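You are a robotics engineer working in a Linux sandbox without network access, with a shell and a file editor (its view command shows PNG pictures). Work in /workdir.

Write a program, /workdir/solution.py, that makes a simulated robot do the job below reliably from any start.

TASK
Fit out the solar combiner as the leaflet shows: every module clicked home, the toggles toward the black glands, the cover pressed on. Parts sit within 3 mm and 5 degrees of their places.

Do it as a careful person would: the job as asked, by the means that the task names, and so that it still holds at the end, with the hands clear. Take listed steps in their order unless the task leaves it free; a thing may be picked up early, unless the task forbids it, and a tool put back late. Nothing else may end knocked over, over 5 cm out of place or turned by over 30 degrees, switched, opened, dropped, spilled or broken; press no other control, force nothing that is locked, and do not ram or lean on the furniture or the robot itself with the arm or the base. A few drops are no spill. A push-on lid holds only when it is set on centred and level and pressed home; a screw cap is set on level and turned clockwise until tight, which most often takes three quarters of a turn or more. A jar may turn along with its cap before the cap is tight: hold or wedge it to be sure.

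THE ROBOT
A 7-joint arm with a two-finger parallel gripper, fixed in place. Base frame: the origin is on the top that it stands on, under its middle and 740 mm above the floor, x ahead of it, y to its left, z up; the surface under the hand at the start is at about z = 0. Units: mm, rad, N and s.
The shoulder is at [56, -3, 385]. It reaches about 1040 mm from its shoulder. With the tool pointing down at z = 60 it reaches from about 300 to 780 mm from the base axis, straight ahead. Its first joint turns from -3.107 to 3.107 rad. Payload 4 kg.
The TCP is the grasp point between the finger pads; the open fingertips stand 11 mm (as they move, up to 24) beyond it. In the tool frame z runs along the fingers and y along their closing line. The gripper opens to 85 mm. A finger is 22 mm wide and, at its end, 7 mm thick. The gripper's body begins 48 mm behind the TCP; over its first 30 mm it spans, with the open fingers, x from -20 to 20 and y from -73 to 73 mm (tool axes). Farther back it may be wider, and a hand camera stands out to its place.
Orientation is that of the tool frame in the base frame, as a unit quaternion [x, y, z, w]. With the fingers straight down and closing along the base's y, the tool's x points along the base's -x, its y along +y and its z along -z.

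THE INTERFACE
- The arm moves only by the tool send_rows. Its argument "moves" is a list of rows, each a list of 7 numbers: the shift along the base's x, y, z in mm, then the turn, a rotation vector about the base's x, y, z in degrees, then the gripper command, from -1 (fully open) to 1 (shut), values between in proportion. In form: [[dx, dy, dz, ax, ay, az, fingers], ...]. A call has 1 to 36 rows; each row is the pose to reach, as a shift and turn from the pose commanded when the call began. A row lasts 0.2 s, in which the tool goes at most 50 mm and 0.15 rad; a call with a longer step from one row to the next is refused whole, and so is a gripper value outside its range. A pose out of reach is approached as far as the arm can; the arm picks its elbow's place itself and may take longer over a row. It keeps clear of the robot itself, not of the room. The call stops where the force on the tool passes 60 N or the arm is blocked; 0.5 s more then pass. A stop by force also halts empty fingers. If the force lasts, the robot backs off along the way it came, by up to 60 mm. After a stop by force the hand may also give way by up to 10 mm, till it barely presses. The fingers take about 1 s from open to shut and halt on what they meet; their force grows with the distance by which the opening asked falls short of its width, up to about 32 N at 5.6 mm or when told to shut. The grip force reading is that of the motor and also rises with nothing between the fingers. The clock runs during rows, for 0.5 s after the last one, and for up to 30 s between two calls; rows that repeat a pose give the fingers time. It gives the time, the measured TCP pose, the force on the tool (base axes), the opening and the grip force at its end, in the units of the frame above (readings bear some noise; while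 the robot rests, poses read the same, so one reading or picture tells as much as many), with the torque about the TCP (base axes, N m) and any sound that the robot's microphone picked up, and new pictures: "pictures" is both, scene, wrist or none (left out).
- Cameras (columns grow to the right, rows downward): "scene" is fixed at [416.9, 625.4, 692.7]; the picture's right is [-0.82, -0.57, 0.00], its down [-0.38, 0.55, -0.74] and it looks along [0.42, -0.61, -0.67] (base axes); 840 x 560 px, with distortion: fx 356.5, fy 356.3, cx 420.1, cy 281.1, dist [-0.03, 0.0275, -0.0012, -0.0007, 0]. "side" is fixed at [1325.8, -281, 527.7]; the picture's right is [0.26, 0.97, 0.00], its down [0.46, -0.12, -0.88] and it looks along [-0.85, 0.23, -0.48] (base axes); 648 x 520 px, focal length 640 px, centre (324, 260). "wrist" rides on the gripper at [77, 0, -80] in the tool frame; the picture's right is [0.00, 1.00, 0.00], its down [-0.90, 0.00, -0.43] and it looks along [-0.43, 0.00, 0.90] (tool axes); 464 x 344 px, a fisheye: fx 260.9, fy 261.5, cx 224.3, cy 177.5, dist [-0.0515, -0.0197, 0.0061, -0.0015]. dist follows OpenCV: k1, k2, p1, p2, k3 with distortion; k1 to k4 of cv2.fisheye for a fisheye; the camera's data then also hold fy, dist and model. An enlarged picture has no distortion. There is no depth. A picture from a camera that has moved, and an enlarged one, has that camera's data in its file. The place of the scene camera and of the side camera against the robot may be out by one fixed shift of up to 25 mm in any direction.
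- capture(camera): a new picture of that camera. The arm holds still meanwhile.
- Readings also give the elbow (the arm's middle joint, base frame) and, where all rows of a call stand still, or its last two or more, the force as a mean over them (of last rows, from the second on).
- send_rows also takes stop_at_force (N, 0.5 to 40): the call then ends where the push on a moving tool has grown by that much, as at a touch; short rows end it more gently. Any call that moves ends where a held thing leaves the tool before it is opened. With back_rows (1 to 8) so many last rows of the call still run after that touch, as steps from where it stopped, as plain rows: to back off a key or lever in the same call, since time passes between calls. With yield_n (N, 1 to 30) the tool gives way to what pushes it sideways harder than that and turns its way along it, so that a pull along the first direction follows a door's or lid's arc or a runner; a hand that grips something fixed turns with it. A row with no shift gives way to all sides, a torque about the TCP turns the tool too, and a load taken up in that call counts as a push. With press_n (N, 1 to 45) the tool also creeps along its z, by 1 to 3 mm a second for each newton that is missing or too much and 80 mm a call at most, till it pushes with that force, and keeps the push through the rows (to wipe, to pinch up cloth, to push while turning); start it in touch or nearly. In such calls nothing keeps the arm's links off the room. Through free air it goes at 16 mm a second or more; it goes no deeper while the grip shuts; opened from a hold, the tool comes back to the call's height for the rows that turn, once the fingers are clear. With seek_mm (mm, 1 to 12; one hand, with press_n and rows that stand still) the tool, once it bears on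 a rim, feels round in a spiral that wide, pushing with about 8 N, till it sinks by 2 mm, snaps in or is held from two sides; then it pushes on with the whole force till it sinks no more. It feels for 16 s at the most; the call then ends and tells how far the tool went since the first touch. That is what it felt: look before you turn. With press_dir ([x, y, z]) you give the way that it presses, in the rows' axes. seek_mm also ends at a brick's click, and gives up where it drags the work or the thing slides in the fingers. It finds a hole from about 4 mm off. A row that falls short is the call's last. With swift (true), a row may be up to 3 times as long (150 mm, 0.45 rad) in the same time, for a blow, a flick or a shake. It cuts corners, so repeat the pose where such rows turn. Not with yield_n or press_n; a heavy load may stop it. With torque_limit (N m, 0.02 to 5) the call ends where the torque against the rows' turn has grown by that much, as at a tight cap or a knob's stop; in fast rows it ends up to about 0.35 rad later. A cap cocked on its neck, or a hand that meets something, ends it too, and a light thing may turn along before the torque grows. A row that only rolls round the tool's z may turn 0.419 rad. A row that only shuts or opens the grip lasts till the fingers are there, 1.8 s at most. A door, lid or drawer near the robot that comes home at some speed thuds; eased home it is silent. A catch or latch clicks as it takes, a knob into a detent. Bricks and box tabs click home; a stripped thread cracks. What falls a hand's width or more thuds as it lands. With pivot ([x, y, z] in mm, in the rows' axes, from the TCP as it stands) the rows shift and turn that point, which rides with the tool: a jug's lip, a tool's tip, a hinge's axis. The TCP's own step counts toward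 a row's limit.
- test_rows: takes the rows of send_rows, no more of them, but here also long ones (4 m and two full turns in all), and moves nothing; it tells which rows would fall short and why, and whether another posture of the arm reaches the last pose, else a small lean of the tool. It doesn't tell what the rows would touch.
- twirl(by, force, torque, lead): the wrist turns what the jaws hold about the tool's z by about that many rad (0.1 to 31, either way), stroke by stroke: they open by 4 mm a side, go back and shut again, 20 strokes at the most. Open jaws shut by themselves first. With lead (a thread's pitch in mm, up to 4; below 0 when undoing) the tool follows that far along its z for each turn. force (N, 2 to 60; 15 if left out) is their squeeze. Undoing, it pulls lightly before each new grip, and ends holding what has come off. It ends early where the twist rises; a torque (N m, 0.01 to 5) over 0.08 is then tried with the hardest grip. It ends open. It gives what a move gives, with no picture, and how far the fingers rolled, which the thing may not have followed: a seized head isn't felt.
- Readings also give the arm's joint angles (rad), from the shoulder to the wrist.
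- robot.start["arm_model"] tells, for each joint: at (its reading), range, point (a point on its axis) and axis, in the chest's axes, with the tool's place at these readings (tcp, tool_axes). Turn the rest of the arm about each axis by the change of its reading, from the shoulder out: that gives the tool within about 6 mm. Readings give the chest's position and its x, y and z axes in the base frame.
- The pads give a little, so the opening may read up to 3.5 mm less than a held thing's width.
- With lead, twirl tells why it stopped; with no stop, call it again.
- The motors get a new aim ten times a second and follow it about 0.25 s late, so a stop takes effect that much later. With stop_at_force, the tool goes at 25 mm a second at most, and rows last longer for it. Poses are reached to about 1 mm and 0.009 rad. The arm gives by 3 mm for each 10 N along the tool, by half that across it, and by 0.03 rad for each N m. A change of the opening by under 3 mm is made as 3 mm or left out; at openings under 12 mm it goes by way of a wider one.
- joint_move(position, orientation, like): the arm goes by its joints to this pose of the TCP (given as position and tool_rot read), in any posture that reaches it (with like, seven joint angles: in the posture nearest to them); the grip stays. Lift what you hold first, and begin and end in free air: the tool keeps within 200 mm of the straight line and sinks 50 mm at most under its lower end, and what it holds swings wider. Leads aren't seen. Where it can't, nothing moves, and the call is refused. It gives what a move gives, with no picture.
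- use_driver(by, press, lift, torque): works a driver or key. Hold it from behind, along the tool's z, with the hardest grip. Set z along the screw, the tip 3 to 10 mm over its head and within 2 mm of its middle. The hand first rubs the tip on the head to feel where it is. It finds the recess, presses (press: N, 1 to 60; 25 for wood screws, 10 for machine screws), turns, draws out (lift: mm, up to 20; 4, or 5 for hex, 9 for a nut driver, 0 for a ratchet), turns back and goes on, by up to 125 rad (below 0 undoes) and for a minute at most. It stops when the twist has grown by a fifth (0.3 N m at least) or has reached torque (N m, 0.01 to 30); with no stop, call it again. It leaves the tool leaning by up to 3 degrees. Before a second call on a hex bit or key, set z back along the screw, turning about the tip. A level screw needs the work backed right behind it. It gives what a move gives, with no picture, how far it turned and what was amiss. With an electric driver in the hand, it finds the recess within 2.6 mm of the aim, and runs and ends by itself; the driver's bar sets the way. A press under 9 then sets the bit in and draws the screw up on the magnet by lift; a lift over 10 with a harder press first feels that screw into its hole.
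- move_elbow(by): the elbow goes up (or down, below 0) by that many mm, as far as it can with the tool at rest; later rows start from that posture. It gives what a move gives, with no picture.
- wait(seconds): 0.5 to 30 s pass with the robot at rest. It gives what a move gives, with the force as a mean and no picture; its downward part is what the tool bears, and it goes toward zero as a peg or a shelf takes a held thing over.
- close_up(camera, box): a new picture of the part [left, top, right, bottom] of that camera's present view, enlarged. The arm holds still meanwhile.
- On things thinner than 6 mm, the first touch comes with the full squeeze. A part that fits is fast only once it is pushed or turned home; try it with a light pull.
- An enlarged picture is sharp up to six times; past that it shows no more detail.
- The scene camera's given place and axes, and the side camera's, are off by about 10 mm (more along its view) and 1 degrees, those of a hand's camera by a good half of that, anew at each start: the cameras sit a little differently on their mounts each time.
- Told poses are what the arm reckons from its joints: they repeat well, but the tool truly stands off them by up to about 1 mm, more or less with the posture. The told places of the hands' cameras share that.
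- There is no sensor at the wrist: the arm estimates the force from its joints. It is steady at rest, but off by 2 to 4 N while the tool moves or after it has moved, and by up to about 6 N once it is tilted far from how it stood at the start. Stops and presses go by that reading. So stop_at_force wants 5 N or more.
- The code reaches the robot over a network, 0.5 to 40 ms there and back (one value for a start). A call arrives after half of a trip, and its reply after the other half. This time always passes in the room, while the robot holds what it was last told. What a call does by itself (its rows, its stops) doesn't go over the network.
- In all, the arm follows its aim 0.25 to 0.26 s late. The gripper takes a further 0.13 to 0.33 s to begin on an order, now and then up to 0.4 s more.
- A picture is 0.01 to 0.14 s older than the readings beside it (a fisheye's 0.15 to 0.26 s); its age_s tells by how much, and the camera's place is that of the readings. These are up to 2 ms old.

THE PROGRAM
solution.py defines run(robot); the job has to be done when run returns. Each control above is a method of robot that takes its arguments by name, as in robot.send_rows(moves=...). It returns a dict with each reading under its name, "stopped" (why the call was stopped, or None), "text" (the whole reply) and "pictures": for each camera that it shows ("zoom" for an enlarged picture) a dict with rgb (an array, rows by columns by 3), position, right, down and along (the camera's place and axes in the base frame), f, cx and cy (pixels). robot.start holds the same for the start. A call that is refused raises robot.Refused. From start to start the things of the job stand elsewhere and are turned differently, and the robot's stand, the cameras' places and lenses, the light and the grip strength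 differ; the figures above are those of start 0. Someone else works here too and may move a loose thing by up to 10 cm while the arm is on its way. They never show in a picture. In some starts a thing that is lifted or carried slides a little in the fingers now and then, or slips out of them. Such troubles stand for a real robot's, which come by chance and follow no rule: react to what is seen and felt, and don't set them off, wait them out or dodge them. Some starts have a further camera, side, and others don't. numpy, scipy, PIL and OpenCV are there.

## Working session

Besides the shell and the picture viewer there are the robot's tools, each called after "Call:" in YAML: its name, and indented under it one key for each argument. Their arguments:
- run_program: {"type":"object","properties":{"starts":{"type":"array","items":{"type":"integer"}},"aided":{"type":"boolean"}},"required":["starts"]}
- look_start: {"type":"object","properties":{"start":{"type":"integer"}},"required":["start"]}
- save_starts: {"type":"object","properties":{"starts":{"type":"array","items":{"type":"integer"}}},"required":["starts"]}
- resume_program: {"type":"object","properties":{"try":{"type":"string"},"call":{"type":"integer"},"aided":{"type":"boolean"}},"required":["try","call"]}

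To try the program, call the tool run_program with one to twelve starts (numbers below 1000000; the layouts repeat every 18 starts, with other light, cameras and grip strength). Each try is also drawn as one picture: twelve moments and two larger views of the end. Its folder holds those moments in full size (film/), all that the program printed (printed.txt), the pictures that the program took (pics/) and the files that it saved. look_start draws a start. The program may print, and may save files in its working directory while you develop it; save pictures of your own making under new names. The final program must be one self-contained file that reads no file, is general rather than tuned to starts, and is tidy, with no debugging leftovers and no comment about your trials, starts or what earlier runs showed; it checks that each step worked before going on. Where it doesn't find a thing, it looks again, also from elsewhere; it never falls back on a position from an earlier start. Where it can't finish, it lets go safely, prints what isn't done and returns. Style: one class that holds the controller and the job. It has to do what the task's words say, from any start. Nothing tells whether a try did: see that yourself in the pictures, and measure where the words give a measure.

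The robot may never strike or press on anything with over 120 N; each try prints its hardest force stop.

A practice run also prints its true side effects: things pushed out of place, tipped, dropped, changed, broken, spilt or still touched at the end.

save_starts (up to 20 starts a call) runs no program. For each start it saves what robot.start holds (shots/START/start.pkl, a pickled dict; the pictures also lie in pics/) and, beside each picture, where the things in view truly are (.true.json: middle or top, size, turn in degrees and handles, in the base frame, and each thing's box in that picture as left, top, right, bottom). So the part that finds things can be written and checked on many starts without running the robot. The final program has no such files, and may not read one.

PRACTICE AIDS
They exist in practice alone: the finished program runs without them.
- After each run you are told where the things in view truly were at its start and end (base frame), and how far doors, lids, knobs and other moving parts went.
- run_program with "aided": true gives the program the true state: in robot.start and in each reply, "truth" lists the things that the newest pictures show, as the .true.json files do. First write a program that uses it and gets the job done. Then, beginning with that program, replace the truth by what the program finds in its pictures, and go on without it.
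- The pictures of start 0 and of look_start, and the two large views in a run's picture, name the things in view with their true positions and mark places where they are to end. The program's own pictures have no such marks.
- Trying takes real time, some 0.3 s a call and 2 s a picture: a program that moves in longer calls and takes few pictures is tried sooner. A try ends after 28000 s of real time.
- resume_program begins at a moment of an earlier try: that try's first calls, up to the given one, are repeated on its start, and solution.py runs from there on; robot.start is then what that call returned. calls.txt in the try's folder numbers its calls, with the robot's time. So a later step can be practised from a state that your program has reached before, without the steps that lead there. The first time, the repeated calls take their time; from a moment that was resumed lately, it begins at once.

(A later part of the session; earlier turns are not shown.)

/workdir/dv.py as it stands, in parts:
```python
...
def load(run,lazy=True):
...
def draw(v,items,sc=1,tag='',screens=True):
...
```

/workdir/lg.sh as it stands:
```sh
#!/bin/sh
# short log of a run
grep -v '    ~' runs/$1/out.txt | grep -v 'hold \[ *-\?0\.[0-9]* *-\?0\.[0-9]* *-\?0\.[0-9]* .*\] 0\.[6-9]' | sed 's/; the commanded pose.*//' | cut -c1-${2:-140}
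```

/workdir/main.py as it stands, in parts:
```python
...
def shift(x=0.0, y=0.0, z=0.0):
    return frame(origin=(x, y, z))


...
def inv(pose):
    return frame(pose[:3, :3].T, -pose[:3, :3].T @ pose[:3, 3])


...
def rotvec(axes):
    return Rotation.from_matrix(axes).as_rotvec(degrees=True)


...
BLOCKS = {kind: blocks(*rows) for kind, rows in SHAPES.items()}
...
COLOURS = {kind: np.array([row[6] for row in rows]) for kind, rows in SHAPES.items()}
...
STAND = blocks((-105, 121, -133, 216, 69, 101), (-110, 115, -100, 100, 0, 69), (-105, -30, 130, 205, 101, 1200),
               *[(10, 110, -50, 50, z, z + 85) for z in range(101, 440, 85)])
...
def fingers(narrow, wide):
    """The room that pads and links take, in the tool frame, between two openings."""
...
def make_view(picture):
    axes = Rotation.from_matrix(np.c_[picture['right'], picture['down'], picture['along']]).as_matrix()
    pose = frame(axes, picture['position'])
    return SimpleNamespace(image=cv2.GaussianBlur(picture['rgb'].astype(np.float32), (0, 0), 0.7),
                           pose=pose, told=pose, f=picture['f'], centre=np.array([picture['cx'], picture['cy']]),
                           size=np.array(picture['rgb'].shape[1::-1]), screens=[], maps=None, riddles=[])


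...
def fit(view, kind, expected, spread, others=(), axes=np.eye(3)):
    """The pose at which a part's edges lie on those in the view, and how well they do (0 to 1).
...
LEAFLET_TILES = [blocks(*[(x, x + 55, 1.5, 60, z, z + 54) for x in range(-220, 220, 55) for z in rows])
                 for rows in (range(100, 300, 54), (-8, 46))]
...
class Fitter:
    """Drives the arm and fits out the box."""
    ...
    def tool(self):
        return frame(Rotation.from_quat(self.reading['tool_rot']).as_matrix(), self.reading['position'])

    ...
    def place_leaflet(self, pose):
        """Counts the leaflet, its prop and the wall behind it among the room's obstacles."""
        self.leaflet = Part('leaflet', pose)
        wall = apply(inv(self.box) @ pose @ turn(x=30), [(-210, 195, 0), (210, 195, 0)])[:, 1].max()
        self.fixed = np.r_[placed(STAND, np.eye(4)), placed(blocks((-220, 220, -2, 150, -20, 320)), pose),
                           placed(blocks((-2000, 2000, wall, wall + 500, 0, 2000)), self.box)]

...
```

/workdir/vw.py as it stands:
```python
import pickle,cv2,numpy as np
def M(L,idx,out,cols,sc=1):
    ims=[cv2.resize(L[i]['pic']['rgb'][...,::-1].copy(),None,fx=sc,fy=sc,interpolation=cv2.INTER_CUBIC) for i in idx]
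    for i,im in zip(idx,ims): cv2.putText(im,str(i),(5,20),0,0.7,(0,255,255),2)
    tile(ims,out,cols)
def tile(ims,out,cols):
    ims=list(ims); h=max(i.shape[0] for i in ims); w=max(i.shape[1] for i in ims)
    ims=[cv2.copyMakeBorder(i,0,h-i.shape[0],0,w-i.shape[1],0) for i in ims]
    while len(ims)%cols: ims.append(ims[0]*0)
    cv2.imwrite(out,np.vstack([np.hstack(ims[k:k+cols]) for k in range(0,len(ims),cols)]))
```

```bash
cd /workdir; cp sol_dev.py solution.py; sed -n 140,366p src/p4.py
```

```text
            return []
        half = (start + end) / 2
        return self.split(start, half) + [half] + self.split(half, end)

    def leg(self, q, halvings=3):
        """One joint move; where the robot finds no way, two shorter ones, and at last a straight one."""
        pose = links(q)[2]
        try:
            self.reading = self.robot.joint_move(position=pose[:3, 3].tolist(), like=q.tolist(),
                                                 orientation=Rotation.from_matrix(pose[:3, :3]).as_quat().tolist())
            self.aim = pose
        except self.robot.Refused:
            if halvings:
                self.leg(0.55 * self.joints + 0.45 * q, halvings - 1)
                return self.leg(q, halvings - 1)
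            self.move(pose, step=15, hold=3)
        if self.reading['stopped'] or np.linalg.norm(self.tool[:3, 3] - pose[:3, 3]) > 8:
            self.aim = self.tool
            raise Trouble(f"the arm did not get there ({self.reading['stopped']})")

    def travel(self, goal):
        """Goes through free air to a pose above all that is on the table."""
        stops = None if posture(goal) is None else self.route(goal)
        if stops is None:
            raise Trouble('no free way for the arm')
        for q in stops:
            self.leg(q)

    # ------------------------------------------------------------ looking

    def picture(self, point, radius):
        """An enlarged wrist picture round a point, with the hand, the stand and the leaflet as its screens."""
        self.reading = self.robot.wait(seconds=0.5)
        local = apply(inv(self.tool @ self.camera @ self.mount), point)
        angle = np.arctan2(np.hypot(*local[:2]), local[2])
        centre = np.array([self.lens['cx'], self.lens['cy']]) + self.lens['f'] * angle * unit(local[:2] + 1e-9)
        half = self.lens['f'] * np.arctan2(radius, np.linalg.norm(local))
        size = self.lens['rgb'].shape[1::-1]
        centre = np.clip(centre, 30, np.array(size) - 30)
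        box = np.r_[np.maximum(centre - half, 0), np.minimum(centre + half, size)].astype(int).tolist()
        view = make_view(self.robot.close_up(camera='wrist', box=box)['pictures']['zoom'])
        view.pose = view.told @ self.mount
        opening = np.clip(self.reading['opening'], 0, FULLY_OPEN)
        view.screens = [(fingers(opening, opening + 2), self.tool), (STAND, np.eye(4))]
        view.screens += [(tiles, self.leaflet.pose) for tiles in LEAFLET_TILES if self.leaflet]
        return view

    def viewpoint(self, point, yaw, tilt, distance):
        """The tool pose from which the camera sees a point in the part of its picture above the fingers."""
        pose = turn(z=yaw) @ turn(y=tilt) @ DOWN
        sight = pose[:3, :3] @ unit(np.array([-0.18, 0, 1]))
        return shift(*(point - distance * sight - apply(pose, self.camera[:3, 3]))) @ pose, sight

    def look(self, point, radius, distance, sight=-UP):
        """Takes a picture of a point, as nearly along the sight as the arm can."""
        now = self.joints
        options = []
        for yaw, tilt, extra in itertools.product(range(0, 360, 20), (-55, -40, -25, -10, 5, 20, 35), (0, 90)):
            pose, line = self.viewpoint(np.array(point, float), yaw, tilt, distance + extra)
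            q = posture(pose)
            if q is not None:
                off = np.arccos(np.clip(line @ sight, -1, 1))
                options.append((6 * off + 0.25 * abs(q - now).max() + 0.01 * (extra + abs(tilt)), q, pose))
        options = (pose for _, q, pose in sorted(options, key=lambda o: o[0]) if self.travel_room(q, pose) >= 20)
        for pose in itertools.islice(options, 4):
            try:
                self.travel(pose)
                return self.picture(point, radius)
            except Trouble:
                continue
        raise Trouble('no place to look from')

    def box_guesses(self):
        """Places where the box may be: as the fixed cameras see it, then all over the table."""
        for camera in ('scene', 'side'):
            if camera in self.robot.start['pictures']:
                height, width = self.robot.start['pictures'][camera]['rgb'].shape[:2]
                view = make_view(self.robot.close_up(camera=camera, box=[0, 0, width, height])['pictures']['zoom'])
                view.screens = [(STAND, np.eye(4))]
                found = match(view, gains(view), 'box', ['upright'], np.array([450, 0, 15.0]), 550, 5,
                              range(0, 360, 6), ring=20)
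                yield found[0][1][:3, 3]
        for angle in (0, 25, -25, 50, -50, 75, -75):
            yield apply(turn(z=angle), [480, 0, 0]) + SHOULDER * [1, 1, 0]

    def find_box(self):
        """Finds the box, and from views all round it also how the wrist camera truly sits."""
        self.leaflet = None
        for guess in self.box_guesses():
            try:
                view = self.look(guess + 15 * UP, 200, 460)
            except Trouble:
                continue
            box, support = box_in(view, guess + 15 * UP, 120, range(0, 360, 4))
            if support > 0.45 and abs(right_way_round(view, box)) > 0.3:
                break
        else:
            raise Trouble('the box was not found')
        self.box = box @ turn(z=0 if right_way_round(view, box) > 0 else 180)
        behind = self.look(apply(self.box, [0, 220, 0]), 330, 500, unit(0.4 * self.box[:3, 1] - UP))
        self.find_leaflet(behind, 8)
        centre, views, poses = self.box[:3, 3] * [1, 1, 0] + 15 * UP, [], []
        for roll, tilt, distance, aside in CALIBRATION_VIEWS:
            pose = self.viewpoint(centre, heading(centre - SHOULDER) + roll, tilt, distance)[0] @ shift(y=aside)
            if posture(pose) is None or self.travel_room(posture(pose), pose) < 20:
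                continue
            try:
                self.travel(pose)
            except Trouble:
                continue
            view = self.picture(centre, 135)
            seen, support = box_in(view, centre, 35, heading(self.box[:3, 0]) + np.arange(-3, 3.1, 1))
            if support > 0.45:
                views.append(view)
                poses.append(seen)
        if len(views) < 3:
            raise Trouble('too few good views of the box')
        self.mount, self.box = calibrate(views, poses)
        self.seats = [Part(kind, self.box @ pose) for kind, pose in SEATS]
        behind.pose = behind.told @ self.mount
        self.find_leaflet(behind, 0)

    def find_leaflet(self, view, doubt):
        """Finds the leaflet that leans behind the box; it is taken to stand nearer by the doubt."""
        votes = {name: value * (outline(view, BLOCKS['box'], self.box) == 0) for name, value in gains(view).items()}
        _, foot = match(view, votes, 'leaflet foot', ['upright'], apply(self.box, [0, 260, 0]), 200, 5,
                        heading(self.box[:3, 0]) + np.arange(-40, 41, 2))[0]
        guess = foot @ shift(z=4) @ turn(x=-30)
        pose, support = fit(view, 'leaflet', guess, (25, 9, 0.3, 0.1, 0.1, 4), self.standing(), foot[:3, :3])
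        self.place_leaflet(pose @ shift(y=-doubt) if support > SURE_MATCH else guess @ shift(y=-8 - doubt))

    def place_leaflet(self, pose):
        """Counts the leaflet, its prop and the wall behind it among the room's obstacles."""
        self.leaflet = Part('leaflet', pose)
        wall = apply(inv(self.box) @ pose @ turn(x=30), [(-210, 195, 0), (210, 195, 0)])[:, 1].max()
        self.fixed = np.r_[placed(STAND, np.eye(4)), placed(blocks((-220, 220, -2, 150, -20, 320)), pose),
                           placed(blocks((-2000, 2000, wall, wall + 500, 0, 2000)), self.box)]

    def bare_leaflet(self, views, others):
        """Fits the leaflet anew, since a falling part may have shifted it, and lets the views show its foot."""
        for view in views:
            del view.screens[-len(LEAFLET_TILES):]
        pose, support = refine(views, 'leaflet', self.leaflet.pose, self.leaflet.pose, (8, 8, 0.3, 0.1, 0.1, 2), others,
                               np.eye(3), (6, 3, 1.5, 0.8))
        if support > SURE_MATCH:
            self.place_leaflet(pose)
        for view in views:
            view.screens.append((LEAFLET_TILES[0], self.leaflet.pose))

    def in_area(self, point):
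        return (abs(apply(inv(self.box), point)[:2]) < WORK_AREA).all()

    def note(self, view, suspect=None):
        """Brings the list of loose parts up to date with a view; one that fails to show is to be looked for."""
        before, found = self.loose, scan(view, self.loose, self.standing(), suspect)
        self.loose = [part for part in found if self.in_area(part.centre)]
        gone = [part for part in before if part not in self.loose]
        self.vanished += gone
        self.hints += [part.centre for part in gone]

    def missing(self, known=None):
        return Counter(self.unfitted()) - Counter(part.kind for part in (self.loose if known is None else known))

    def slant(self, x, y):
        """A line of sight that leans from straight down by so much along the box's axes."""
        return unit(self.box[:3, :3] @ [x, y, -1])

    def study(self, point):
        """Looks at a place from all round for missing parts, also for such as lean or lie on something."""
        views, before, sure = [], self.loose, self.loose
        for x, y in ROUND_VIEWS:
            if self.missing(sure):
                with suppress(Trouble):
                    views.append(self.look(point, 150, 330, self.slant(x, y)))
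                    self.note(views[-1])
                    sure = [part for part in self.loose if part in before or part.merit > SURE_MATCH]
        if len(views) < 3 or not self.missing(sure):
            return
        fixed = [Part('box', self.box), *self.seated]
        if (abs(apply(inv(self.leaflet.pose), point)[:2]) < (300, 100)).all():
            self.bare_leaflet(views, [solid(part) for part in fixed + sure])
            fixed.append(self.leaflet)
        for kind in self.missing(sure):
            part = locate(views, kind, fixed, sure, self.seat(kind).pose)
            if part and (part.astray or kind in self.missing()):
                self.loose = settle(self.loose, part)

    def search(self):
        """Looks for missing parts: where they last were, all over the table, at whatever is odd, and in the nooks."""
        studied = []

        def study_new(points):
            new = (point for point in points if all(np.linalg.norm(point - other) > 60 for other in studied))
            for point in itertools.islice(new, 4):
                studied.append(point)
                self.study(point)

        study_new(self.hints[::-1])
        for lean, grid in zip(SEARCH_SLANTS, itertools.cycle(SEARCH_GRIDS)):
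            riddles = []
            for x, y in grid:
                if self.missing():
                    with suppress(Trouble):
                        view = self.look(apply(self.box, [x, y, 20]), 200, 400, self.slant(*lean))
                        self.note(view)
                        riddles += [riddle for riddle in view.riddles if self.in_area(riddle[1])]
            if self.area is not None:
                study_new([apply(self.box, [0, 0, 20])])
            study_new(point for _, point in sorted(riddles, key=lambda riddle: -riddle[0]))
            if self.area is not None:
                study_new(apply(self.leaflet.pose, [(x, -20, 15) for x in (0, -150, 150)]))
        self.hints, self.vanished = [], []

    def inspect(self, part):
        """Works out anew from close by how a part lies; a window or a notch may only show from the side."""
        point, sights = part.centre, [-UP]
        if part.kind == 'cartridge' and rest_of(part.pose) != 'upright':
            sights = [unit(apply(turn(z=heading(part.pose[:3, 2]) + yaw), [-1, 0, -1])) for yaw in (25, 205, 115, 295)]
        elif part.kind == 'end stop' and rest_of(part.pose) not in ('left', 'right'):
            sights = [unit(side * part.pose[:3, 0] - UP) for side in (-0.7, 0.7)]
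        for sight in sights:
            self.note(self.look(point, 150 if part.kind == 'cover' else 95, 270, sight), suspect=part)
            part = next((other for other in self.loose if np.linalg.norm(other.centre - point) < 25), part)
            part.inspected = True
            if part in self.loose and part.marked:
                break
```

Call:
run_program:
  starts: [720,721]
  aided: true

```text
start 720: the program ran to its end; ended at 1534 s after 987 calls; force stops 0; side effects: none; picture: runs/072_start720/film.png
truly, at the start (base frame, mm): string breaker middle [694.0, -57.0, 36.0], turned 139.0 degrees; string breaker middle [767.0, -79.0, 36.0], turned 155.0 degrees; string breaker middle [683.0, -270.0, 36.0], turned 119.0 degrees; string breaker middle [841.0, -169.0, 36.0], turned 112.0 degrees; main isolator middle [723.0, -346.0, 18.0], turned -42.0 degrees; surge base middle [574.0, -226.0, 18.0], turned 77.0 degrees; surge cartridge middle [443.0, -109.0, 9.0], turned -140.0 degrees; surge cartridge middle [357.0, 91.0, 9.0], turned -54.0 degrees; end stop middle [297.0, 149.0, 5.0], turned -161.0 degrees; clear cover middle [496.0, 224.0, 39.0], turned -110.0 degrees
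truly, at the end (base frame, mm): string breaker middle [560.0, -72.0, 43.0], turned 135.0 degrees; string breaker middle [547.0, -59.0, 43.0], turned 135.0 degrees; string breaker middle [535.0, -47.0, 43.0], turned 135.0 degrees; string breaker middle [522.0, -34.0, 43.0], turned 135.0 degrees; main isolator middle [503.0, -15.0, 43.0], turned 135.0 degrees; surge base middle [477.0, 11.0, 30.0], turned 135.0 degrees; surge cartridge middle [471.0, 17.0, 51.0], turned 135.0 degrees; surge cartridge middle [484.0, 4.0, 51.0], turned 135.0 degrees; end stop middle [461.0, 27.0, 24.0], turned -45.0 degrees; clear cover middle [513.0, -25.0, 65.0], turned 135.0 degrees; leaflet middle [315.0, -278.0, 133.0], turned 127.0 degrees
done seated 10 picks 28 troubles 9 cpu 50 wall 594

start 721: the program ran to its end; ended at 1185 s after 746 calls; force stops 0; side effects: none; picture: runs/072_start721/film.png
truly, at the start (base frame, mm): string breaker middle [649.0, 80.0, 36.0], turned -176.0 degrees; string breaker middle [672.0, 177.0, 36.0], turned 149.0 degrees; string breaker middle [660.0, 278.0, 36.0], turned 163.0 degrees; string breaker middle [731.0, 63.0, 36.0], turned -148.0 degrees; main isolator middle [388.0, 280.0, 18.0], turned 104.0 degrees; surge base middle [520.0, 10.0, 18.0], turned 65.0 degrees; surge cartridge middle [135.0, 269.0, 9.0], turned -139.0 degrees; surge cartridge middle [511.0, 288.0, 9.0], turned -160.0 degrees; end stop middle [432.0, 26.0, 5.0], turned 41.0 degrees; clear cover middle [270.0, 29.0, 39.0], turned -159.0 degrees; leaflet middle [552.0, -189.0, 133.0], turned 179.0 degrees
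truly, at the end (base frame, mm): string breaker middle [529.0, 145.0, 43.0], turned -180.0 degrees; string breaker middle [493.0, 145.0, 43.0], turned 180.0 degrees; string breaker middle [511.0, 145.0, 43.0], turned -180.0 degrees; string breaker middle [547.0, 145.0, 43.0], turned 180.0 degrees; main isolator middle [466.0, 145.0, 43.0], turned 180.0 degrees; surge base middle [430.0, 145.0, 30.0], turned 180.0 degrees; surge cartridge middle [422.0, 145.0, 50.0], turned -180.0 degrees; surge cartridge middle [439.0, 145.0, 51.0], turned 180.0 degrees; end stop middle [407.0, 145.0, 24.0], turned -180.0 degrees; clear cover middle [480.0, 145.0, 65.0], turned -180.0 degrees; leaflet middle [552.0, -189.0, 133.0], turned 179.0 degrees
done seated 10 picks 18 troubles 0 cpu 54 wall 476
```

```bash
cd /workdir; ./lg.sh 072_start720 150 | tail -90; echo; grep -n -A30 'PICK cover' runs/072_start721/out.txt | cut -c1-150 | head -60
```

```text
[384 605s] push_home
[406 637s]   seat i1.05/0.4/0.0* calls 0 [([-0.1, 0.3, 0.4], 0)]
[406 637s] SEATED isolator
[406 637s] inspect surge:le(574,-226)0.78
[409 641s] PICK surge:le(574,-226)0.82 w 80 tilt 45
[410 646s] DETOUR 2.0 1.1 [-0.26, 0.64, 0.02, 1.72, 0.18, 0.67, -0.9] [-0.38, 0.76, 0.01, 1.55, -0.03, 0.87, -0.1] 0.01 False
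[427 676s] put_down upright
[438 692s]    stop stopped in row 10: the force on the tool changed by as much as was asked
[443 701s] PICK surge:up(718,-201)0.82 w 80 tilt 0
[458 722s] push_home
[466 734s]   hold [ 0.1  0.4 -4.4 -0.   0.  -0.1] 0.74 open 80.0
Trouble: the surge base has moved in the fingers.
[471 741s] put_down upright
[482 756s]    stop stopped in row 10: the force on the tool changed by as much as was asked
[487 764s] PICK surge:up(718,-201)0.81 w 80 tilt 0
[498 778s]    stop stopped in row 2: the held thing left the tool
Trouble: the hand did not get through (stopped in row 2: the held thing left the tool
[504 788s]   note - + surge:up(717,-201)0.72
[504 788s] study [-270.  -20.   20.] calls 3 [('surge:up(717,-201)0.72', (0), [-269.0, -20.0, 22.0], 0, (0.4))]
[504 788s] inspect surge:up(717,-201)0.72
[507 790s] PICK surge:up(717,-201)0.85 w 80 tilt 0
[518 809s]    stop stopped in row 3: the held thing left the tool
Trouble: the hand did not get through (stopped in row 3: the held thing left the tool
[519 810s]    stop stopped in row 1: the held thing left the tool
[524 817s]   note - + surge:up(717,-201)0.72
[524 817s] study [-270.  -20.   20.] calls 3 [('surge:up(717,-201)0.72', (0), [-269.0, -19.0, 22.0], 0, (0.7))]
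[524 817s] inspect surge:up(717,-201)0.72
[527 820s] PICK surge:up(717,-202)0.86 w 80 tilt 0
[542 844s] push_home
[550 856s]   hold [0. 0. 0. 0. 0. 0.] 0.56 open 80.0
[564 875s]   seat s0.80/0.5/0.0 calls 0 [([0.6, 0.3, 0.7], 0)]
[564 875s] SEATED surge base
[564 875s] inspect cartr:le(357,91)0.95
[567 880s] PICK cartr:le(356,92)1.06* w 45 tilt 45
[584 911s] put_down upright
[591 922s]   hold [-3.3  0.  -6.8  0.  -1.6 -0. ] 0.85 open 44.8
[601 940s] PICK cartr:up(690,-200)0.87* w 45 tilt 0
[616 960s] push_home
[639 991s]   seat c0.92/0.2/0.7* calls 0 [([-0.3, 0.3, 0.6], 1)]
[639 991s] SEATED cartridge
[639 991s] inspect cartr:le(442,-108)0.84
[648 1009s] PICK cartr:le(443,-109)1.06* w 45 tilt 0
[658 1029s]   note - cartr:le(443,-108)0.79* +
[658 1029s]   UNSEEN surge cartridge [481.0, -149.0, 9.0] box [-65. 111.   9.] tilt 90 [0.0, 18.0]
Trouble: the cartridge is not where it was.
[664 1041s]   note - + cartr:le(482,-149)0.81
[664 1041s] study [-10. 109.   8.] calls 3 [('cartr:le(482,-149)0.81', (0), [-66.0, 110.0, 9.0], 90, (0.6))]
[664 1041s] inspect cartr:le(482,-149)0.81
[672 1055s] PICK cartr:le(482,-149)1.04* w 45 tilt 0
[689 1085s] put_down left
[700 1100s]    stop stopped in row 10: the force on the tool changed by as much as was asked
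[705 1108s] PICK cartr:le(689,-203)0.93* w 45 tilt 45
[720 1130s] put_down upright
[726 1143s]   hold [-1.1 -0.2 -1.6  0.   0.3 -0. ] 0.94 open 44.8
[731 1151s]    stop stopped in row 10: the force on the tool changed by as much as was asked
[736 1161s] PICK cartr:up(689,-200)0.86* w 45 tilt 0
[751 1181s] push_home
[776 1216s]   seat c0.72/0.2/0.4 c1.01/0.3/0.4* calls 3 [([0.1, 0.3, 0.6], 1)]
[776 1216s] SEATED cartridge
[776 1216s] inspect end s:le(297,149)0.97
[779 1221s] PICK end s:le(298,149)0.95 w 45 tilt 0
[794 1248s] put_down left
[805 1263s]    stop stopped in row 10: the force on the tool changed by as much as was asked
[810 1271s] inspect end s:le(690,-202)0.87
[813 1274s] PICK end s:le(690,-202)0.94 w 45 tilt 45
[829 1298s] put_down upright
[835 1308s]   hold [ 0.2  0.3 -2.8  0.4  0.1 -0. ] 0.62 open 44.8
[840 1315s]    stop stopped in row 10: the force on the tool changed by as much as was asked
[845 1324s] inspect end s:up(691,-201)0.86
[854 1340s] PICK end s:up(690,-202)0.90 w 45 tilt 0
[869 1362s] push_home
[875 1370s]   hold [-0.1  0.2 -4.2  0.1 -0.1  0. ] 0.81 open 44.8
Trouble: the end stop has moved in the fingers.
[880 1374s] put_down upright
[895 1396s] inspect end s:up(691,-202)0.83
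[904 1411s] PICK end s:up(690,-202)0.86 w 45 tilt 0
[921 1440s] push_home
[927 1447s]   hold [-0.2  0.2 -2.3  0.1 -0.1 -0. ] 0.84 open 44.8
[943 1470s]   seat e0.80/0.5/0.7 calls 0 [([0.8, 0.3, 0.2], 0)]
[943 1470s] SEATED end stop
[943 1470s] inspect cover:up(497,223)0.61
[949 1478s] AUDIT b0.90/0.4/0.6* b0.89/0.2/0.2* b0.87/0.2/0.5* b0.90/0.3/0.3* i0.89/0.2/0.2* s0.80/0.3/0.3 c0.93/0.3/1.4* c0.93/0.3/0.5* e0.72/1.0/0.1
[949 1478s] PICK cover:up(496,224)0.82 w 14 tilt 0
[963 1500s]   hold [-0.2 -0.1  0.2 -0.1  0.   0. ] 0.53 open 14.1
[963 1500s] push_home
[967 1507s]   hold [0. 0. 0. 0. 0. 0.] 0.57 open 14.1
[970 1512s]   hold [0. 0. 0. 0. 0. 0.] 0.54 open 14.1
[985 1532s]   seat c0.81/1.0/1.1 calls 0 [([-0.3, 0.3, 1.3], 0)]
[985 1532s] SEATED cover
All parts have clicked home and the cover is on.

189:[673 1066s] PICK cover:up(270,29)0.75 w 14 tilt 10
190-[690 1099s]   hold [ 0.1  0.1  0.1 -0.   0.  -0. ] 0.6 open 13.9
191-[690 1099s] put_down upright
192-[695 1107s]   hold [0. 0. 0. 0. 0. 0.] 0.6 open 13.9
193-[699 1113s]   hold [0. 0. 0. 0. 0. 0.] 0.63 open 13.9
194-[709 1130s] AUDIT b0.86/0.5/0.2* b0.77/0.8/0.9* b0.81/0.4/1.3* b0.83/0.6/0.1* i0.81/0.4/0.1* s0.74/0.2/0.2 c0.97/0.7/1.3* c1.03/0.8/0.3* e0.73/0.8
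195:[709 1130s] PICK cover:up(701,49)0.79 w 14 tilt 0
196-[723 1153s]   hold [-0.  -0.   0.3  0.   0.  -0. ] 0.56 open 13.9
197-[723 1153s] push_home
198-[727 1158s]   hold [0. 0. 0. 0. 0. 0.] 0.51 open 13.9
199-[730 1163s]   hold [0. 0. 0. 0. 0. 0.] 0.54 open 13.9
200-[733 1167s]     ~ [-0.1 -0.1  1.7 -0.  -0.  -0. ] F [-1.   1.3 -1.4] M [-0.3 -0.2  0.1] stopped in row 9: the force on the tool changed by 
201-[734 1168s]     ~ [-0.1 -0.1  1.4 -0.1  0.1 -0. ] F [-1.4  0.7  3.7] M [-0.3 -0.2  0.2]  
202-[735 1169s]     ~ [-0.2 -0.1  1.3 -0.1  0.1 -0. ] F [-0.1  1.   9.7] M [-0.3 -0.2  0.2]  
203-[736 1170s]     ~ [-0.2 -0.1  1.3 -0.1  0.2 -0. ] F [-0.7  0.4 13.4] M [-0.2 -0.3  0.2]  
204-[737 1172s]     ~ [-0.1 -0.1  1.2 -0.1  0.2 -0. ] F [-1.3  1.  17.1] M [-0.2 -0.4  0.2]  
205-[738 1173s]     ~ [-0.  -0.5  0.1 -0.2  0.3  0.1] F [-0.5 -0.6 21.1] M [-0.1 -0.4  0.2]  snap
206-[739 1174s]     ~ [-0.4 -0.5  0.1 -0.2  0.5  0.1] F [-1.4  0.9 11.8] M [-0.1 -0.4  0.2]  
207-[740 1175s]     ~ [-0.2 -0.5  0.1 -0.2  0.4  0.1] F [-1.8  0.5  1.2] M [-0.2 -0.5  0.2]  
208-[745 1182s]   seat c0.78/0.8/0.6 calls 0 [([-0.2, -0.2, 1.3], 0)]
209-[745 1182s] SEATED cover
210-All parts have clicked home and the cover is on.
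```

```bash
cd /workdir; cat r513.py; ls runs/071_start720/ runs/071_start720/pics | head -30; cat runs/071_start720/printed.txt; cat runs/071_start721/printed.txt
```

```text
from dv import *
import json,re,os
R='runs/067_start513/pics/'
S=pickle.load(open('shots/0/start.pkl','rb'))
def pic(n):
    j=json.load(open(R+f'{n:03d}_zoom.json')); j['rgb']=cv2.imread(R+f'{n:03d}_zoom.png')[...,::-1].copy(); return j
j0=json.load(open(R+'000_wrist.json'))
F=Fitter(SimpleNamespace(start=S))
def view(n,opening=85):
    p=pic(n); v=make_view(p); v.rgb=p['rgb']; v.n=n; v.pose=v.told@F.mount; tool=v.told@inv(F.camera)
    v.screens=[(STAND,np.eye(4))]*2+[(t,F.leaflet.pose) for t in LEAFLET_TILES if F.leaflet]
    return v
if __name__=='__main__':
    v=view(6); box,sup=box_in(v,np.array([480,245,15.]),120,range(0,360,4)); F.box=box@turn(z=0 if right_way_round(v,box)>0 else 180); print(sup,F.box[:3,3],heading(F.box[:3,0]))
    b=view(9); F.find_leaflet(b,8); views=[];poses=[]; centre=F.box[:3,3]*[1,1,0]+15*UP
    for n in (13,16,20,25,28,32,37,40,44):
        v=view(n); seen,sup=box_in(v,centre,35,heading(F.box[:3,0])+np.arange(-3,3.1,1)); print(n,round(sup,2),end='; ')
        if sup>.45: views.append(v); poses.append(seen)
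    F.mount,F.box=calibrate(views,poses); b.pose=b.told@F.mount; F.find_leaflet(b,0)
    print(F.box[:3,3],heading(F.box[:3,0]),F.leaflet.pose[:3,3],heading(F.leaflet.pose[:3,0]))
    pickle.dump((F.mount,F.box,F.leaflet.pose),open('r513.pkl','wb'))
    ns=sorted(int(re.findall(r'(\d+)_zoom',f)[0]) for f in glob.glob(R+'*_zoom.png'))
    ok=[]
    for n in ns:
        if n>755:
            v=view(n); px=project(v,np.array([531,8,22.])); 
            if (px>30).all() and (px<v.size-30).all(): ok.append((n,round(np.linalg.norm(v.pose[:3,3]-[531,8,22])/v.f,2),(v.pose[:3,3]-[531,8,22]).round().tolist()))
    print(ok)
runs/071_start720/:
calls.txt
film
film.png
pics
printed.txt
solution.py

runs/071_start720/pics:
000_scene.json
000_scene.png
000_side.json
000_side.png
000_wrist.json
000_wrist.png
002_zoom.json
002_zoom.png
006_zoom.json
006_zoom.png
011_zoom.json
011_zoom.png
019_zoom.json
019_zoom.png
022_zoom.json
022_zoom.png
026_zoom.json
026_zoom.png
031_zoom.json
031_zoom.png
034_zoom.json
Trouble: the arm did not get there (the held thing left the tool; the commanded pose is now the measured one).
Trouble: the hand did not get through (stopped in row 3: the held thing left the tool; the commanded pose is now the measured one).
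Trouble: the cartridge has moved in the fingers.
Trouble: the cartridge has moved in the fingers.
Trouble: the cartridge has moved in the fingers.
Trouble: the end stop is not where it was.
Trouble: the cover has moved in the fingers.
Trouble: the cover has moved in the fingers.
Trouble: the cover has moved in the fingers.
Trouble: the cover has moved in the fingers.
Trouble: the cover has moved in the fingers.
Trouble: the cover has moved in the fingers.
Trouble: the hand did not get through (stopped in row 1: the force on the tool changed by as much as was asked; the commanded pose now lies on the row's line, as far along as the tool got).
Trouble: the cover has moved in the fingers.
Trouble: the arm did not get there (the held thing left the tool; the commanded pose is now the measured one).
All parts have clicked home and the cover is on.
Trouble: the cover has moved in the fingers.
Trouble: the cover has moved in the fingers.
Trouble: the fingers did not close on the cover as they should.
All parts have clicked home and the cover is on.
```

```bash
cd /workdir; cat > h1.py <<'EOF'
from dv import *
import json,sys
def setup(un,aid):
    L=load(aid); F=Fitter(SimpleNamespace(start=L['start'])); F.mount,F.box=L['mount'],L['box']; F.place_leaflet(L['leaflet'])
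    held=[v.held[1] for v in L['views'] if v.held and v.held[0]=='cover']
    def view(n):
        j=json.load(open(f'runs/{un}/pics/{n:03d}_zoom.json')); j['rgb']=cv2.imread(f'runs/{un}/pics/{n:03d}_zoom.png')[...,::-1].copy()
        v=make_view(j); v.rgb=j['rgb']; v.n=n; v.pose=v.told@F.mount; v.tool=v.told@inv(F.camera)
        v.screens=[(fingers(14,16),v.tool),(STAND,np.eye(4))]+[(t,F.leaflet.pose) for t in LEAFLET_TILES]
        return v
    return F,view,held
def six(p): return np.round(np.r_[p[:3,3],rotvec(p[:3,:3])],1)
def guesses(view,kind,expected,axes):
    lower = [shift(z=-slide) @ expected for slide in (0, 6, 12, 18)]
    return [(0.0, fit(view, kind, expected, (0.5, 0.4, 0.3, 0.15, 0.3, 0.15), axes=axes)),
               *[(0.08, fit(view, kind, pose, (0.5, 0.5, 2.5, 0.3, 0.3, 0.3))) for pose in lower[1:]],
               *[(0.2, fit(view, kind, pose, (3, 0.4, 3, 0.3, 4, 0.3), axes=axes)) for pose in lower]]
if __name__=='__main__':
    for un,aid,ns in (('071_start720','072_start720',(945, 949, 952, 991, 995, 1034, 1038, 1204, 1208, 1212, 1312, 1315, 1354)),('071_start721','072_start721',(767, 771, 774, 811, 815, 903, 907))):
        F,view,held=setup(un,aid); h=held[-1]; print(un,six(h))
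        for n in ns:
            v=view(n); e=v.tool@h
            print(n,round(v.tool[2,3]),' '.join(f'{m:.2f}@{(p[2,3]-e[2,3]):.1f}' for d,(p,m) in guesses(v,'cover',e,v.tool[:3,:3])))
EOF
python3 h1.py; sed -n 930,1000p runs/071_start720/calls.txt | cut -c1-120
```

```text
071_start720 [   0.3   -0.8   89.9   -0.1 -179.8   -0.2]
945 199 0.54@-0.0 0.40@-4.3 0.34@-10.8 0.28@-16.2 0.58@-1.2 0.54@-2.7 0.42@-9.7 0.31@-16.2
949 215 0.55@-0.0 0.45@-5.3 0.44@-11.7 0.35@-16.7 0.57@-0.9 0.53@-4.0 0.51@-7.7 0.41@-16.5
952 135 0.51@-0.0 0.52@-4.8 0.43@-11.0 0.38@-18.7 0.60@-2.6 0.57@-4.4 0.56@-15.6 0.48@-19.8
991 154 0.51@-0.0 0.43@-4.4 0.53@-11.6 0.42@-17.3 0.59@-1.2 0.55@-2.9 0.53@-10.1 0.52@-16.1
995 214 0.28@-0.0 0.38@-9.6 0.39@-10.8 0.45@-17.3 0.53@-2.1 0.48@-9.1 0.48@-12.6 0.49@-15.6
1034 154 0.39@-0.1 0.57@-3.8 0.42@-10.2 0.44@-17.4 0.62@-1.2 0.60@-2.9 0.55@-10.4 0.49@-16.8
1038 219 0.39@-0.1 0.56@-4.2 0.33@-9.7 0.40@-17.5 0.59@-1.9 0.55@-4.8 0.49@-9.7 0.46@-16.2
1204 154 0.49@-0.0 0.41@-4.5 0.48@-11.3 0.40@-16.6 0.58@-1.5 0.57@-4.2 0.51@-10.6 0.52@-17.0
1208 214 0.40@-0.0 0.40@-7.0 0.46@-12.7 0.51@-15.8 0.49@-3.9 0.43@-5.6 0.53@-10.7 0.51@-16.2
1212 134 0.41@-0.0 0.44@-7.0 0.47@-12.9 0.56@-15.7 0.50@-3.8 0.48@-7.7 0.54@-12.2 0.47@-15.5
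1312 214 0.40@0.0 0.42@-5.1 0.40@-11.3 0.34@-17.2 0.51@-1.8 0.47@-4.4 0.42@-9.6 0.42@-16.5
1315 134 0.39@-0.0 0.40@-8.4 0.47@-14.2 0.55@-16.7 0.53@-1.0 0.52@-7.9 0.54@-14.4 0.54@-16.3
1354 214 0.47@-0.0 0.42@-3.4 0.44@-12.4 0.38@-16.0 0.51@-0.8 0.50@-3.9 0.46@-9.8 0.42@-15.7
071_start721 [   0.3   -0.7   88.9    0.2 -179.9   -0.4]
767 198 0.56@-0.0 0.43@-5.4 0.36@-12.4 0.37@-16.5 0.59@-1.6 0.50@-5.0 0.50@-9.1 0.41@-14.6
771 215 0.54@-0.0 0.45@-6.2 0.40@-11.1 0.36@-17.4 0.56@-1.4 0.55@-6.6 0.54@-8.0 0.39@-13.3
774 134 0.53@-0.1 0.46@-5.7 0.40@-13.0 0.45@-18.2 0.58@-2.0 0.53@-6.2 0.51@-7.5 0.49@-17.3
811 198 0.58@-0.0 0.42@-6.1 0.38@-12.0 0.32@-17.2 0.61@-1.8 0.56@-4.8 0.50@-8.3 0.40@-14.8
815 214 0.57@-0.0 0.48@-5.9 0.42@-11.1 0.32@-17.8 0.55@-1.7 0.57@-6.1 0.53@-7.7 0.41@-16.4
903 199 0.54@-0.0 0.41@-4.4 0.41@-12.0 0.33@-15.9 0.58@-1.9 0.58@-3.3 0.46@-11.0 0.38@-14.7
907 214 0.44@-0.0 0.42@-5.3 0.42@-11.4 0.40@-16.0 0.48@-2.2 0.55@-5.6 0.48@-10.2 0.45@-15.9
930 1425.6 s joint_move
931 1427.7 s joint_move
932 1428.8 s wait
933 1428.8 s close_up
934 1430.2 s send_rows
935 1431.2 s send_rows
936 1432.1 s send_rows
937 1433.1 s wait
938 1433.2 s close_up
939 1436.2 s joint_move
940 1437.3 s joint_move
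941 1438.3 s wait
942 1438.3 s close_up
943 1439.8 s send_rows
944 1441.7 s send_rows
945 1442.7 s wait
946 1442.8 s close_up
947 1445.5 s send_rows
948 1446.8 s send_rows
949 1450.1 s send_rows
950 1451.1 s wait
951 1451.2 s close_up
952 1454.8 s send_rows
953 1457.6 s joint_move
954 1460.3 s joint_move
955 1461.3 s wait
956 1461.4 s close_up
957 1464.3 s joint_move
958 1466.9 s joint_move
959 1467.7 s send_rows
960 1468.7 s wait
961 1468.7 s close_up
962 1472.4 s send_rows
963 1473.5 s wait
964 1473.5 s close_up
965 1475.8 s send_rows
966 1478.2 s send_rows
967 1479.7 s send_rows
968 1482.4 s send_rows
969 1483.8 s send_rows
970 1484.8 s wait
971 1484.9 s close_up
972 1486.0 s joint_move
973 1488.1 s joint_move
974 1489.2 s wait
975 1489.2 s close_up
976 1490.6 s send_rows
977 1491.5 s send_rows
978 1492.5 s send_rows
979 1493.5 s wait
980 1493.5 s close_up
981 1495.8 s joint_move
982 1496.8 s joint_move
983 1497.8 s wait
984 1497.8 s close_up
985 1499.3 s send_rows
986 1501.2 s send_rows
987 1502.2 s wait
988 1502.3 s close_up
989 1504.9 s send_rows
990 1506.2 s send_rows
991 1508.8 s send_rows
992 1509.8 s wait
993 1509.8 s close_up
994 1514.5 s send_rows
995 1517.2 s joint_move
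996 1519.9 s joint_move
997 1521.0 s wait
998 1521.0 s close_up
999 1523.9 s joint_move
1000 1526.6 s joint_move
```

```bash
cd /workdir; cat > h2.py <<'EOF'
from h1 import *
ims=[]
for un,aid,ns in (('071_start720','072_start720',(945, 949, 952, 991, 995, 1034, 1038, 1204, 1208, 1212, 1312, 1315, 1354)),('071_start721','072_start721',(767, 771, 774, 811, 815, 903, 907))):
    F,view,held=setup(un,aid); h=held[-1]; print(un,six(h))
    for n in ns:
        v=view(n); e=v.tool@h; G=guesses(v,'cover',e,v.tool[:3,:3])
        p,m=G[4][1]; p2,m2=fit(v,'cover',p,(1.5,1,1.5,1,2,1),axes=v.tool[:3,:3])
        print(n,round(v.tool[2,3]),round(G[0][1][1],2),round(m,2),six(inv(e)@p),round(m2,2),six(inv(e)@p2))
        if n in (949,995,1038,1212,1315,907): ims.append(draw(v,[('cover',e,(0,255,0))],1.5,n))
cv2.imwrite('v/a.png',np.vstack([np.hstack([cv2.resize(i,(640,480)) for i in ims[k:k+3]]) for k in (0,3)]))
print(BLOCKS['cover'].reshape(-1,6),COLOURS['cover'])
EOF
python3 h2.py
```

```text
071_start720 [   0.3   -0.8   89.9   -0.1 -179.8   -0.2]
945 199 0.54 0.58 [ 1.6  0.  -1.1 -0.  -0.5 -0. ] 0.63 [ 1.7  0.1 -1.3 -0.3 -0.5 -0.1]
949 215 0.55 0.57 [ 1.9 -0.  -0.9 -0.  -1.  -0. ] 0.58 [ 1.9  0.  -1.  -0.2 -0.9 -0.2]
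952 135 0.51 0.6 [ 5.1  0.2 -2.5  0.  -3.  -0.1] 0.62 [ 5.2  0.7 -3.   0.1 -2.9 -0.3]
991 154 0.51 0.59 [ 2.4 -0.1 -1.2 -0.  -1.2 -0. ] 0.6 [ 2.4 -0.1 -1.3 -0.1 -1.2 -0.1]
995 214 0.28 0.53 [ 1.3 -0.  -2.  -0.  -5.3  0. ] 0.52 [ 1.3  0.1 -2.2 -0.3 -5.4  0.1]
1034 154 0.39 0.62 [-0.   0.  -1.2 -0.  -0.9 -0. ] 0.64 [-0.   0.  -1.3 -0.2 -1.  -0.1]
1038 219 0.39 0.59 [ 0.   0.1 -1.9 -0.  -0.7 -0. ] 0.6 [-0.   0.3 -2.1 -0.1 -0.6 -0.1]
1204 154 0.49 0.58 [ 2.8  0.  -1.5  0.  -1.  -0. ] 0.62 [ 2.8  0.1 -1.7 -0.1 -1.  -0. ]
1208 214 0.4 0.49 [ 3.   0.1 -3.9 -0.  -1.4 -0. ] 0.54 [ 3.   0.4 -4.5 -0.  -1.4 -0.2]
1212 134 0.41 0.5 [ 6.7  0.  -3.8  0.  -4.3 -0.1] 0.59 [ 6.8  0.3 -4.7  0.3 -3.9 -0.4]
1312 214 0.4 0.51 [ 3.3  0.  -1.8  0.  -1.2 -0. ] 0.49 [ 3.3  0.3 -2.2  0.1 -1.3 -0. ]
1315 134 0.39 0.53 [ 7.   0.  -0.9 -0.  -5.9 -0.1] 0.44 [ 7.   0.1 -1.7  0.1 -6.1 -0.4]
1354 214 0.47 0.51 [ 1.9  0.1 -0.8  0.  -1.2 -0.1] 0.51 [ 1.9  0.2 -0.8  0.1 -1.2 -0.2]
071_start721 [   0.3   -0.7   88.9    0.2 -179.9   -0.4]
767 198 0.56 0.59 [ 1.8  0.1 -1.6  0.  -1.3 -0. ] 0.6 [ 2.3  0.6 -2.   0.3 -1.7 -0.4]
771 215 0.54 0.56 [ 1.9  0.  -1.4 -0.  -2.1 -0. ] 0.54 [ 1.9 -0.1 -1.6 -0.2 -2.  -0.2]
774 134 0.53 0.58 [ 1.6  0.  -2.  -0.  -1.8 -0.1] 0.58 [ 1.5 -0.2 -2.5 -0.4 -1.7 -0.4]
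811 198 0.58 0.61 [ 1.8  0.1 -1.8  0.  -0.8 -0.1] 0.64 [ 2.4  0.6 -2.2  0.3 -1.2 -0.5]
815 214 0.57 0.55 [ 2.1 -0.  -1.7 -0.  -1.4 -0. ] 0.57 [ 2.1 -0.1 -2.1 -0.2 -1.2 -0.2]
903 199 0.54 0.58 [ 2.5  0.  -1.9 -0.  -1.2  0. ] 0.57 [ 2.6  0.2 -2.  -0.  -1.3  0.3]
907 214 0.44 0.48 [ 2.8  0.1 -2.2  0.  -1.9 -0. ] 0.48 [ 2.8  0.7 -2.7  0.4 -1.8 -0. ]
[[-98. -68.   0.  98.  68.  63.]
 [-25.  -7.  63.  25.   7.  77.]] ['glass' 'handle']
```

View /workdir/v/a.png

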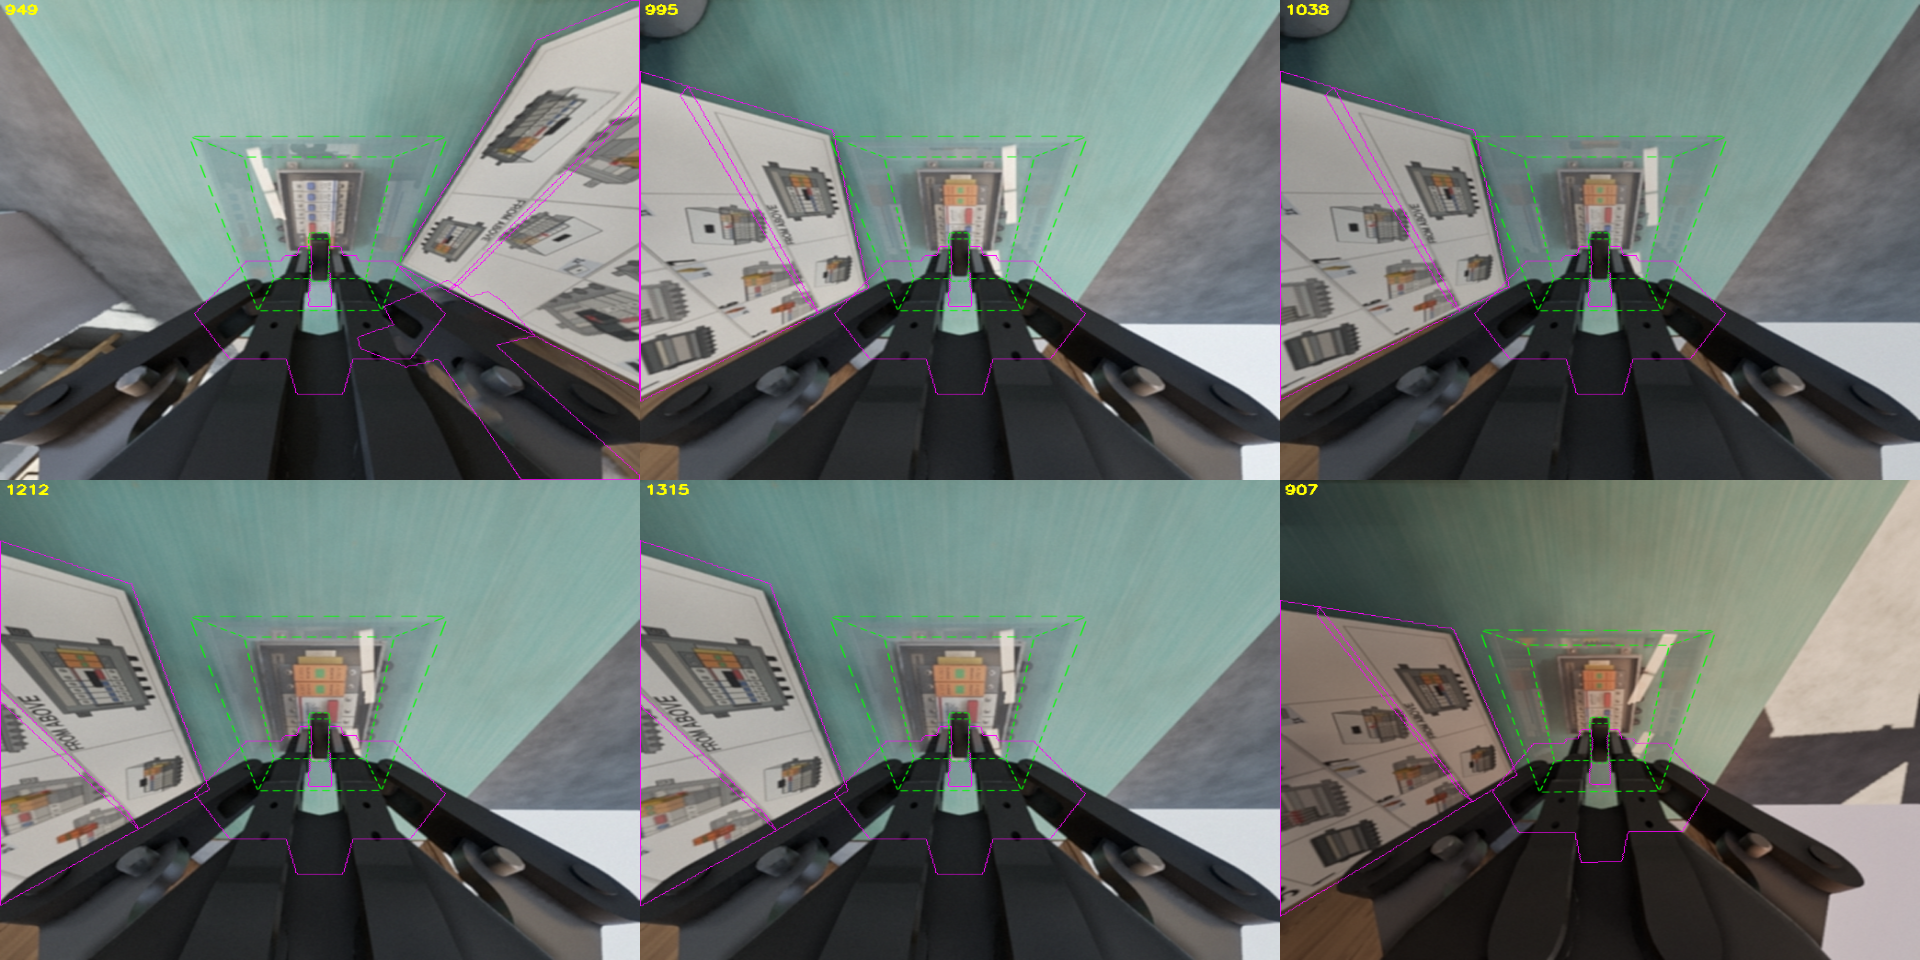

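```bash
cd /workdir; sed -n 1,110p src/p1.py; ls runs/*/log.pkl | wc -l; du -sh runs
```

```text
"""Fits out the solar combiner: breakers, isolator, surge base, cartridges, end stop and cover.

Lengths are in mm and forces in N. A pose is a 4x4 matrix, in the robot's base frame unless said
otherwise. The frame of the box, and of each part as it sits in the box, has x along the rail
toward the end stop, y away from the glands and z up, from the middle of its underside.
"""
import itertools
from collections import Counter
from contextlib import suppress
from dataclasses import dataclass
from functools import lru_cache
from types import SimpleNamespace

import cv2
import numpy as np
from scipy.fft import irfft2, next_fast_len, rfft2
from scipy.ndimage import uniform_filter
from scipy.optimize import least_squares
from scipy.spatial.transform import Rotation

UP = np.array([0.0, 0.0, 1.0])


# ---------------------------------------------------------------- poses

def frame(axes=np.eye(3), origin=(0, 0, 0)):
    pose = np.eye(4)
    pose[:3, :3], pose[:3, 3] = axes, origin
    return pose


def shift(x=0.0, y=0.0, z=0.0):
    return frame(origin=(x, y, z))


def turn(x=0.0, y=0.0, z=0.0):
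    """A turn by a rotation vector in degrees."""
    return frame(cv2.Rodrigues(np.radians([x, y, z]))[0])


def about_z(angle):
    c, s = np.cos(angle), np.sin(angle)
    return np.array([[c, -s, 0], [s, c, 0], [0, 0, 1]])


def about_y(angle):
    c, s = np.cos(angle), np.sin(angle)
    return np.array([[c, 0, s], [0, 1, 0], [-s, 0, c]])


def twist(values):
    """A pose from a shift and a rotation vector in degrees."""
    return shift(*values[:3]) @ turn(*values[3:])


def inv(pose):
    return frame(pose[:3, :3].T, -pose[:3, :3].T @ pose[:3, 3])


def apply(pose, points):
    return np.asarray(points, float) @ pose[:3, :3].T + pose[:3, 3]


def rotvec(axes):
    return Rotation.from_matrix(axes).as_rotvec(degrees=True)


def near(first, second, distance, angle):
    """Whether two poses differ by less than a distance and an angle in degrees."""
    return bool(np.linalg.norm(first[:3, 3] - second[:3, 3]) < distance
                and np.sum(first[:3, :3] * second[:3, :3]) > 1 + 2 * np.cos(np.radians(angle)))


def unit(vector):
    return vector / np.linalg.norm(vector, axis=-1, keepdims=True)


def wrap(angle):
    return (angle + np.pi) % (2 * np.pi) - np.pi


def heading(vector):
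    return np.degrees(np.arctan2(vector[1], vector[0]))


# ---------------------------------------------------------------- shapes

def blocks(*rows):
    """Rows of (x0, x1, y0, y1, z0, z1) as an array of low and high corners."""
    return np.array([row[:6] for row in rows], float).reshape(-1, 3, 2).transpose(0, 2, 1)


def pair(x0, x1, y0, y1, *rest):
    return [(x0, x1, y0, y1, *rest), (x0, x1, -y1, -y0, *rest)]


def module(half, toggle, colour):
    return [*pair(-half, half, 17.85, 40, 0, 5, 'white'), (-half, half, -40, 40, 5, 44, 'white'),
            (-half, half, -22.5, 22.5, 44, 64, 'white'), (-toggle, toggle, -17, -7, 64, 70.7, colour)]


SHAPES = {
    'box': [(-98, 98, -68, 68, 0, 5.1, 'case'), *pair(-98, 98, 61.1, 68, 5.1, 25.2, 'case'),
            (91.1, 98, -61.1, 61.1, 5.1, 25.2, 'case'), (-98, -91.1, -61.1, 61.1, 5.1, 25.2, 'case'),
            *pair(-94.3, 94.3, 61.1, 64.2, 25.2, 31.5, 'case'),
            (91.1, 94.3, -61.1, 61.1, 25.2, 31.5, 'case'), (-94.3, -91.1, -61.1, 61.1, 25.2, 31.5, 'case'),
            (-76.2, 87.7, -17.2, 17.2, 5.1, 11.9, 'case'), (-75.3, 84.05, 44, 58.15, 5.1, 5.2, 'label'),
            *pair(98, 113.9, 36.3, 53.8, 0, 3.4, 'case'), *pair(-113.9, -98, 36.3, 53.8, 0, 3.4, 'case'),
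            (-84.8, -76.2, -22.3, 22.3, 5.1, 39.7, 'black'),
            *[(x - 8, x + 8, -85, -68, 5, 21, 'gland') for x in (-66, -33, 0, 33, 66)]],
135
24G	runs
```

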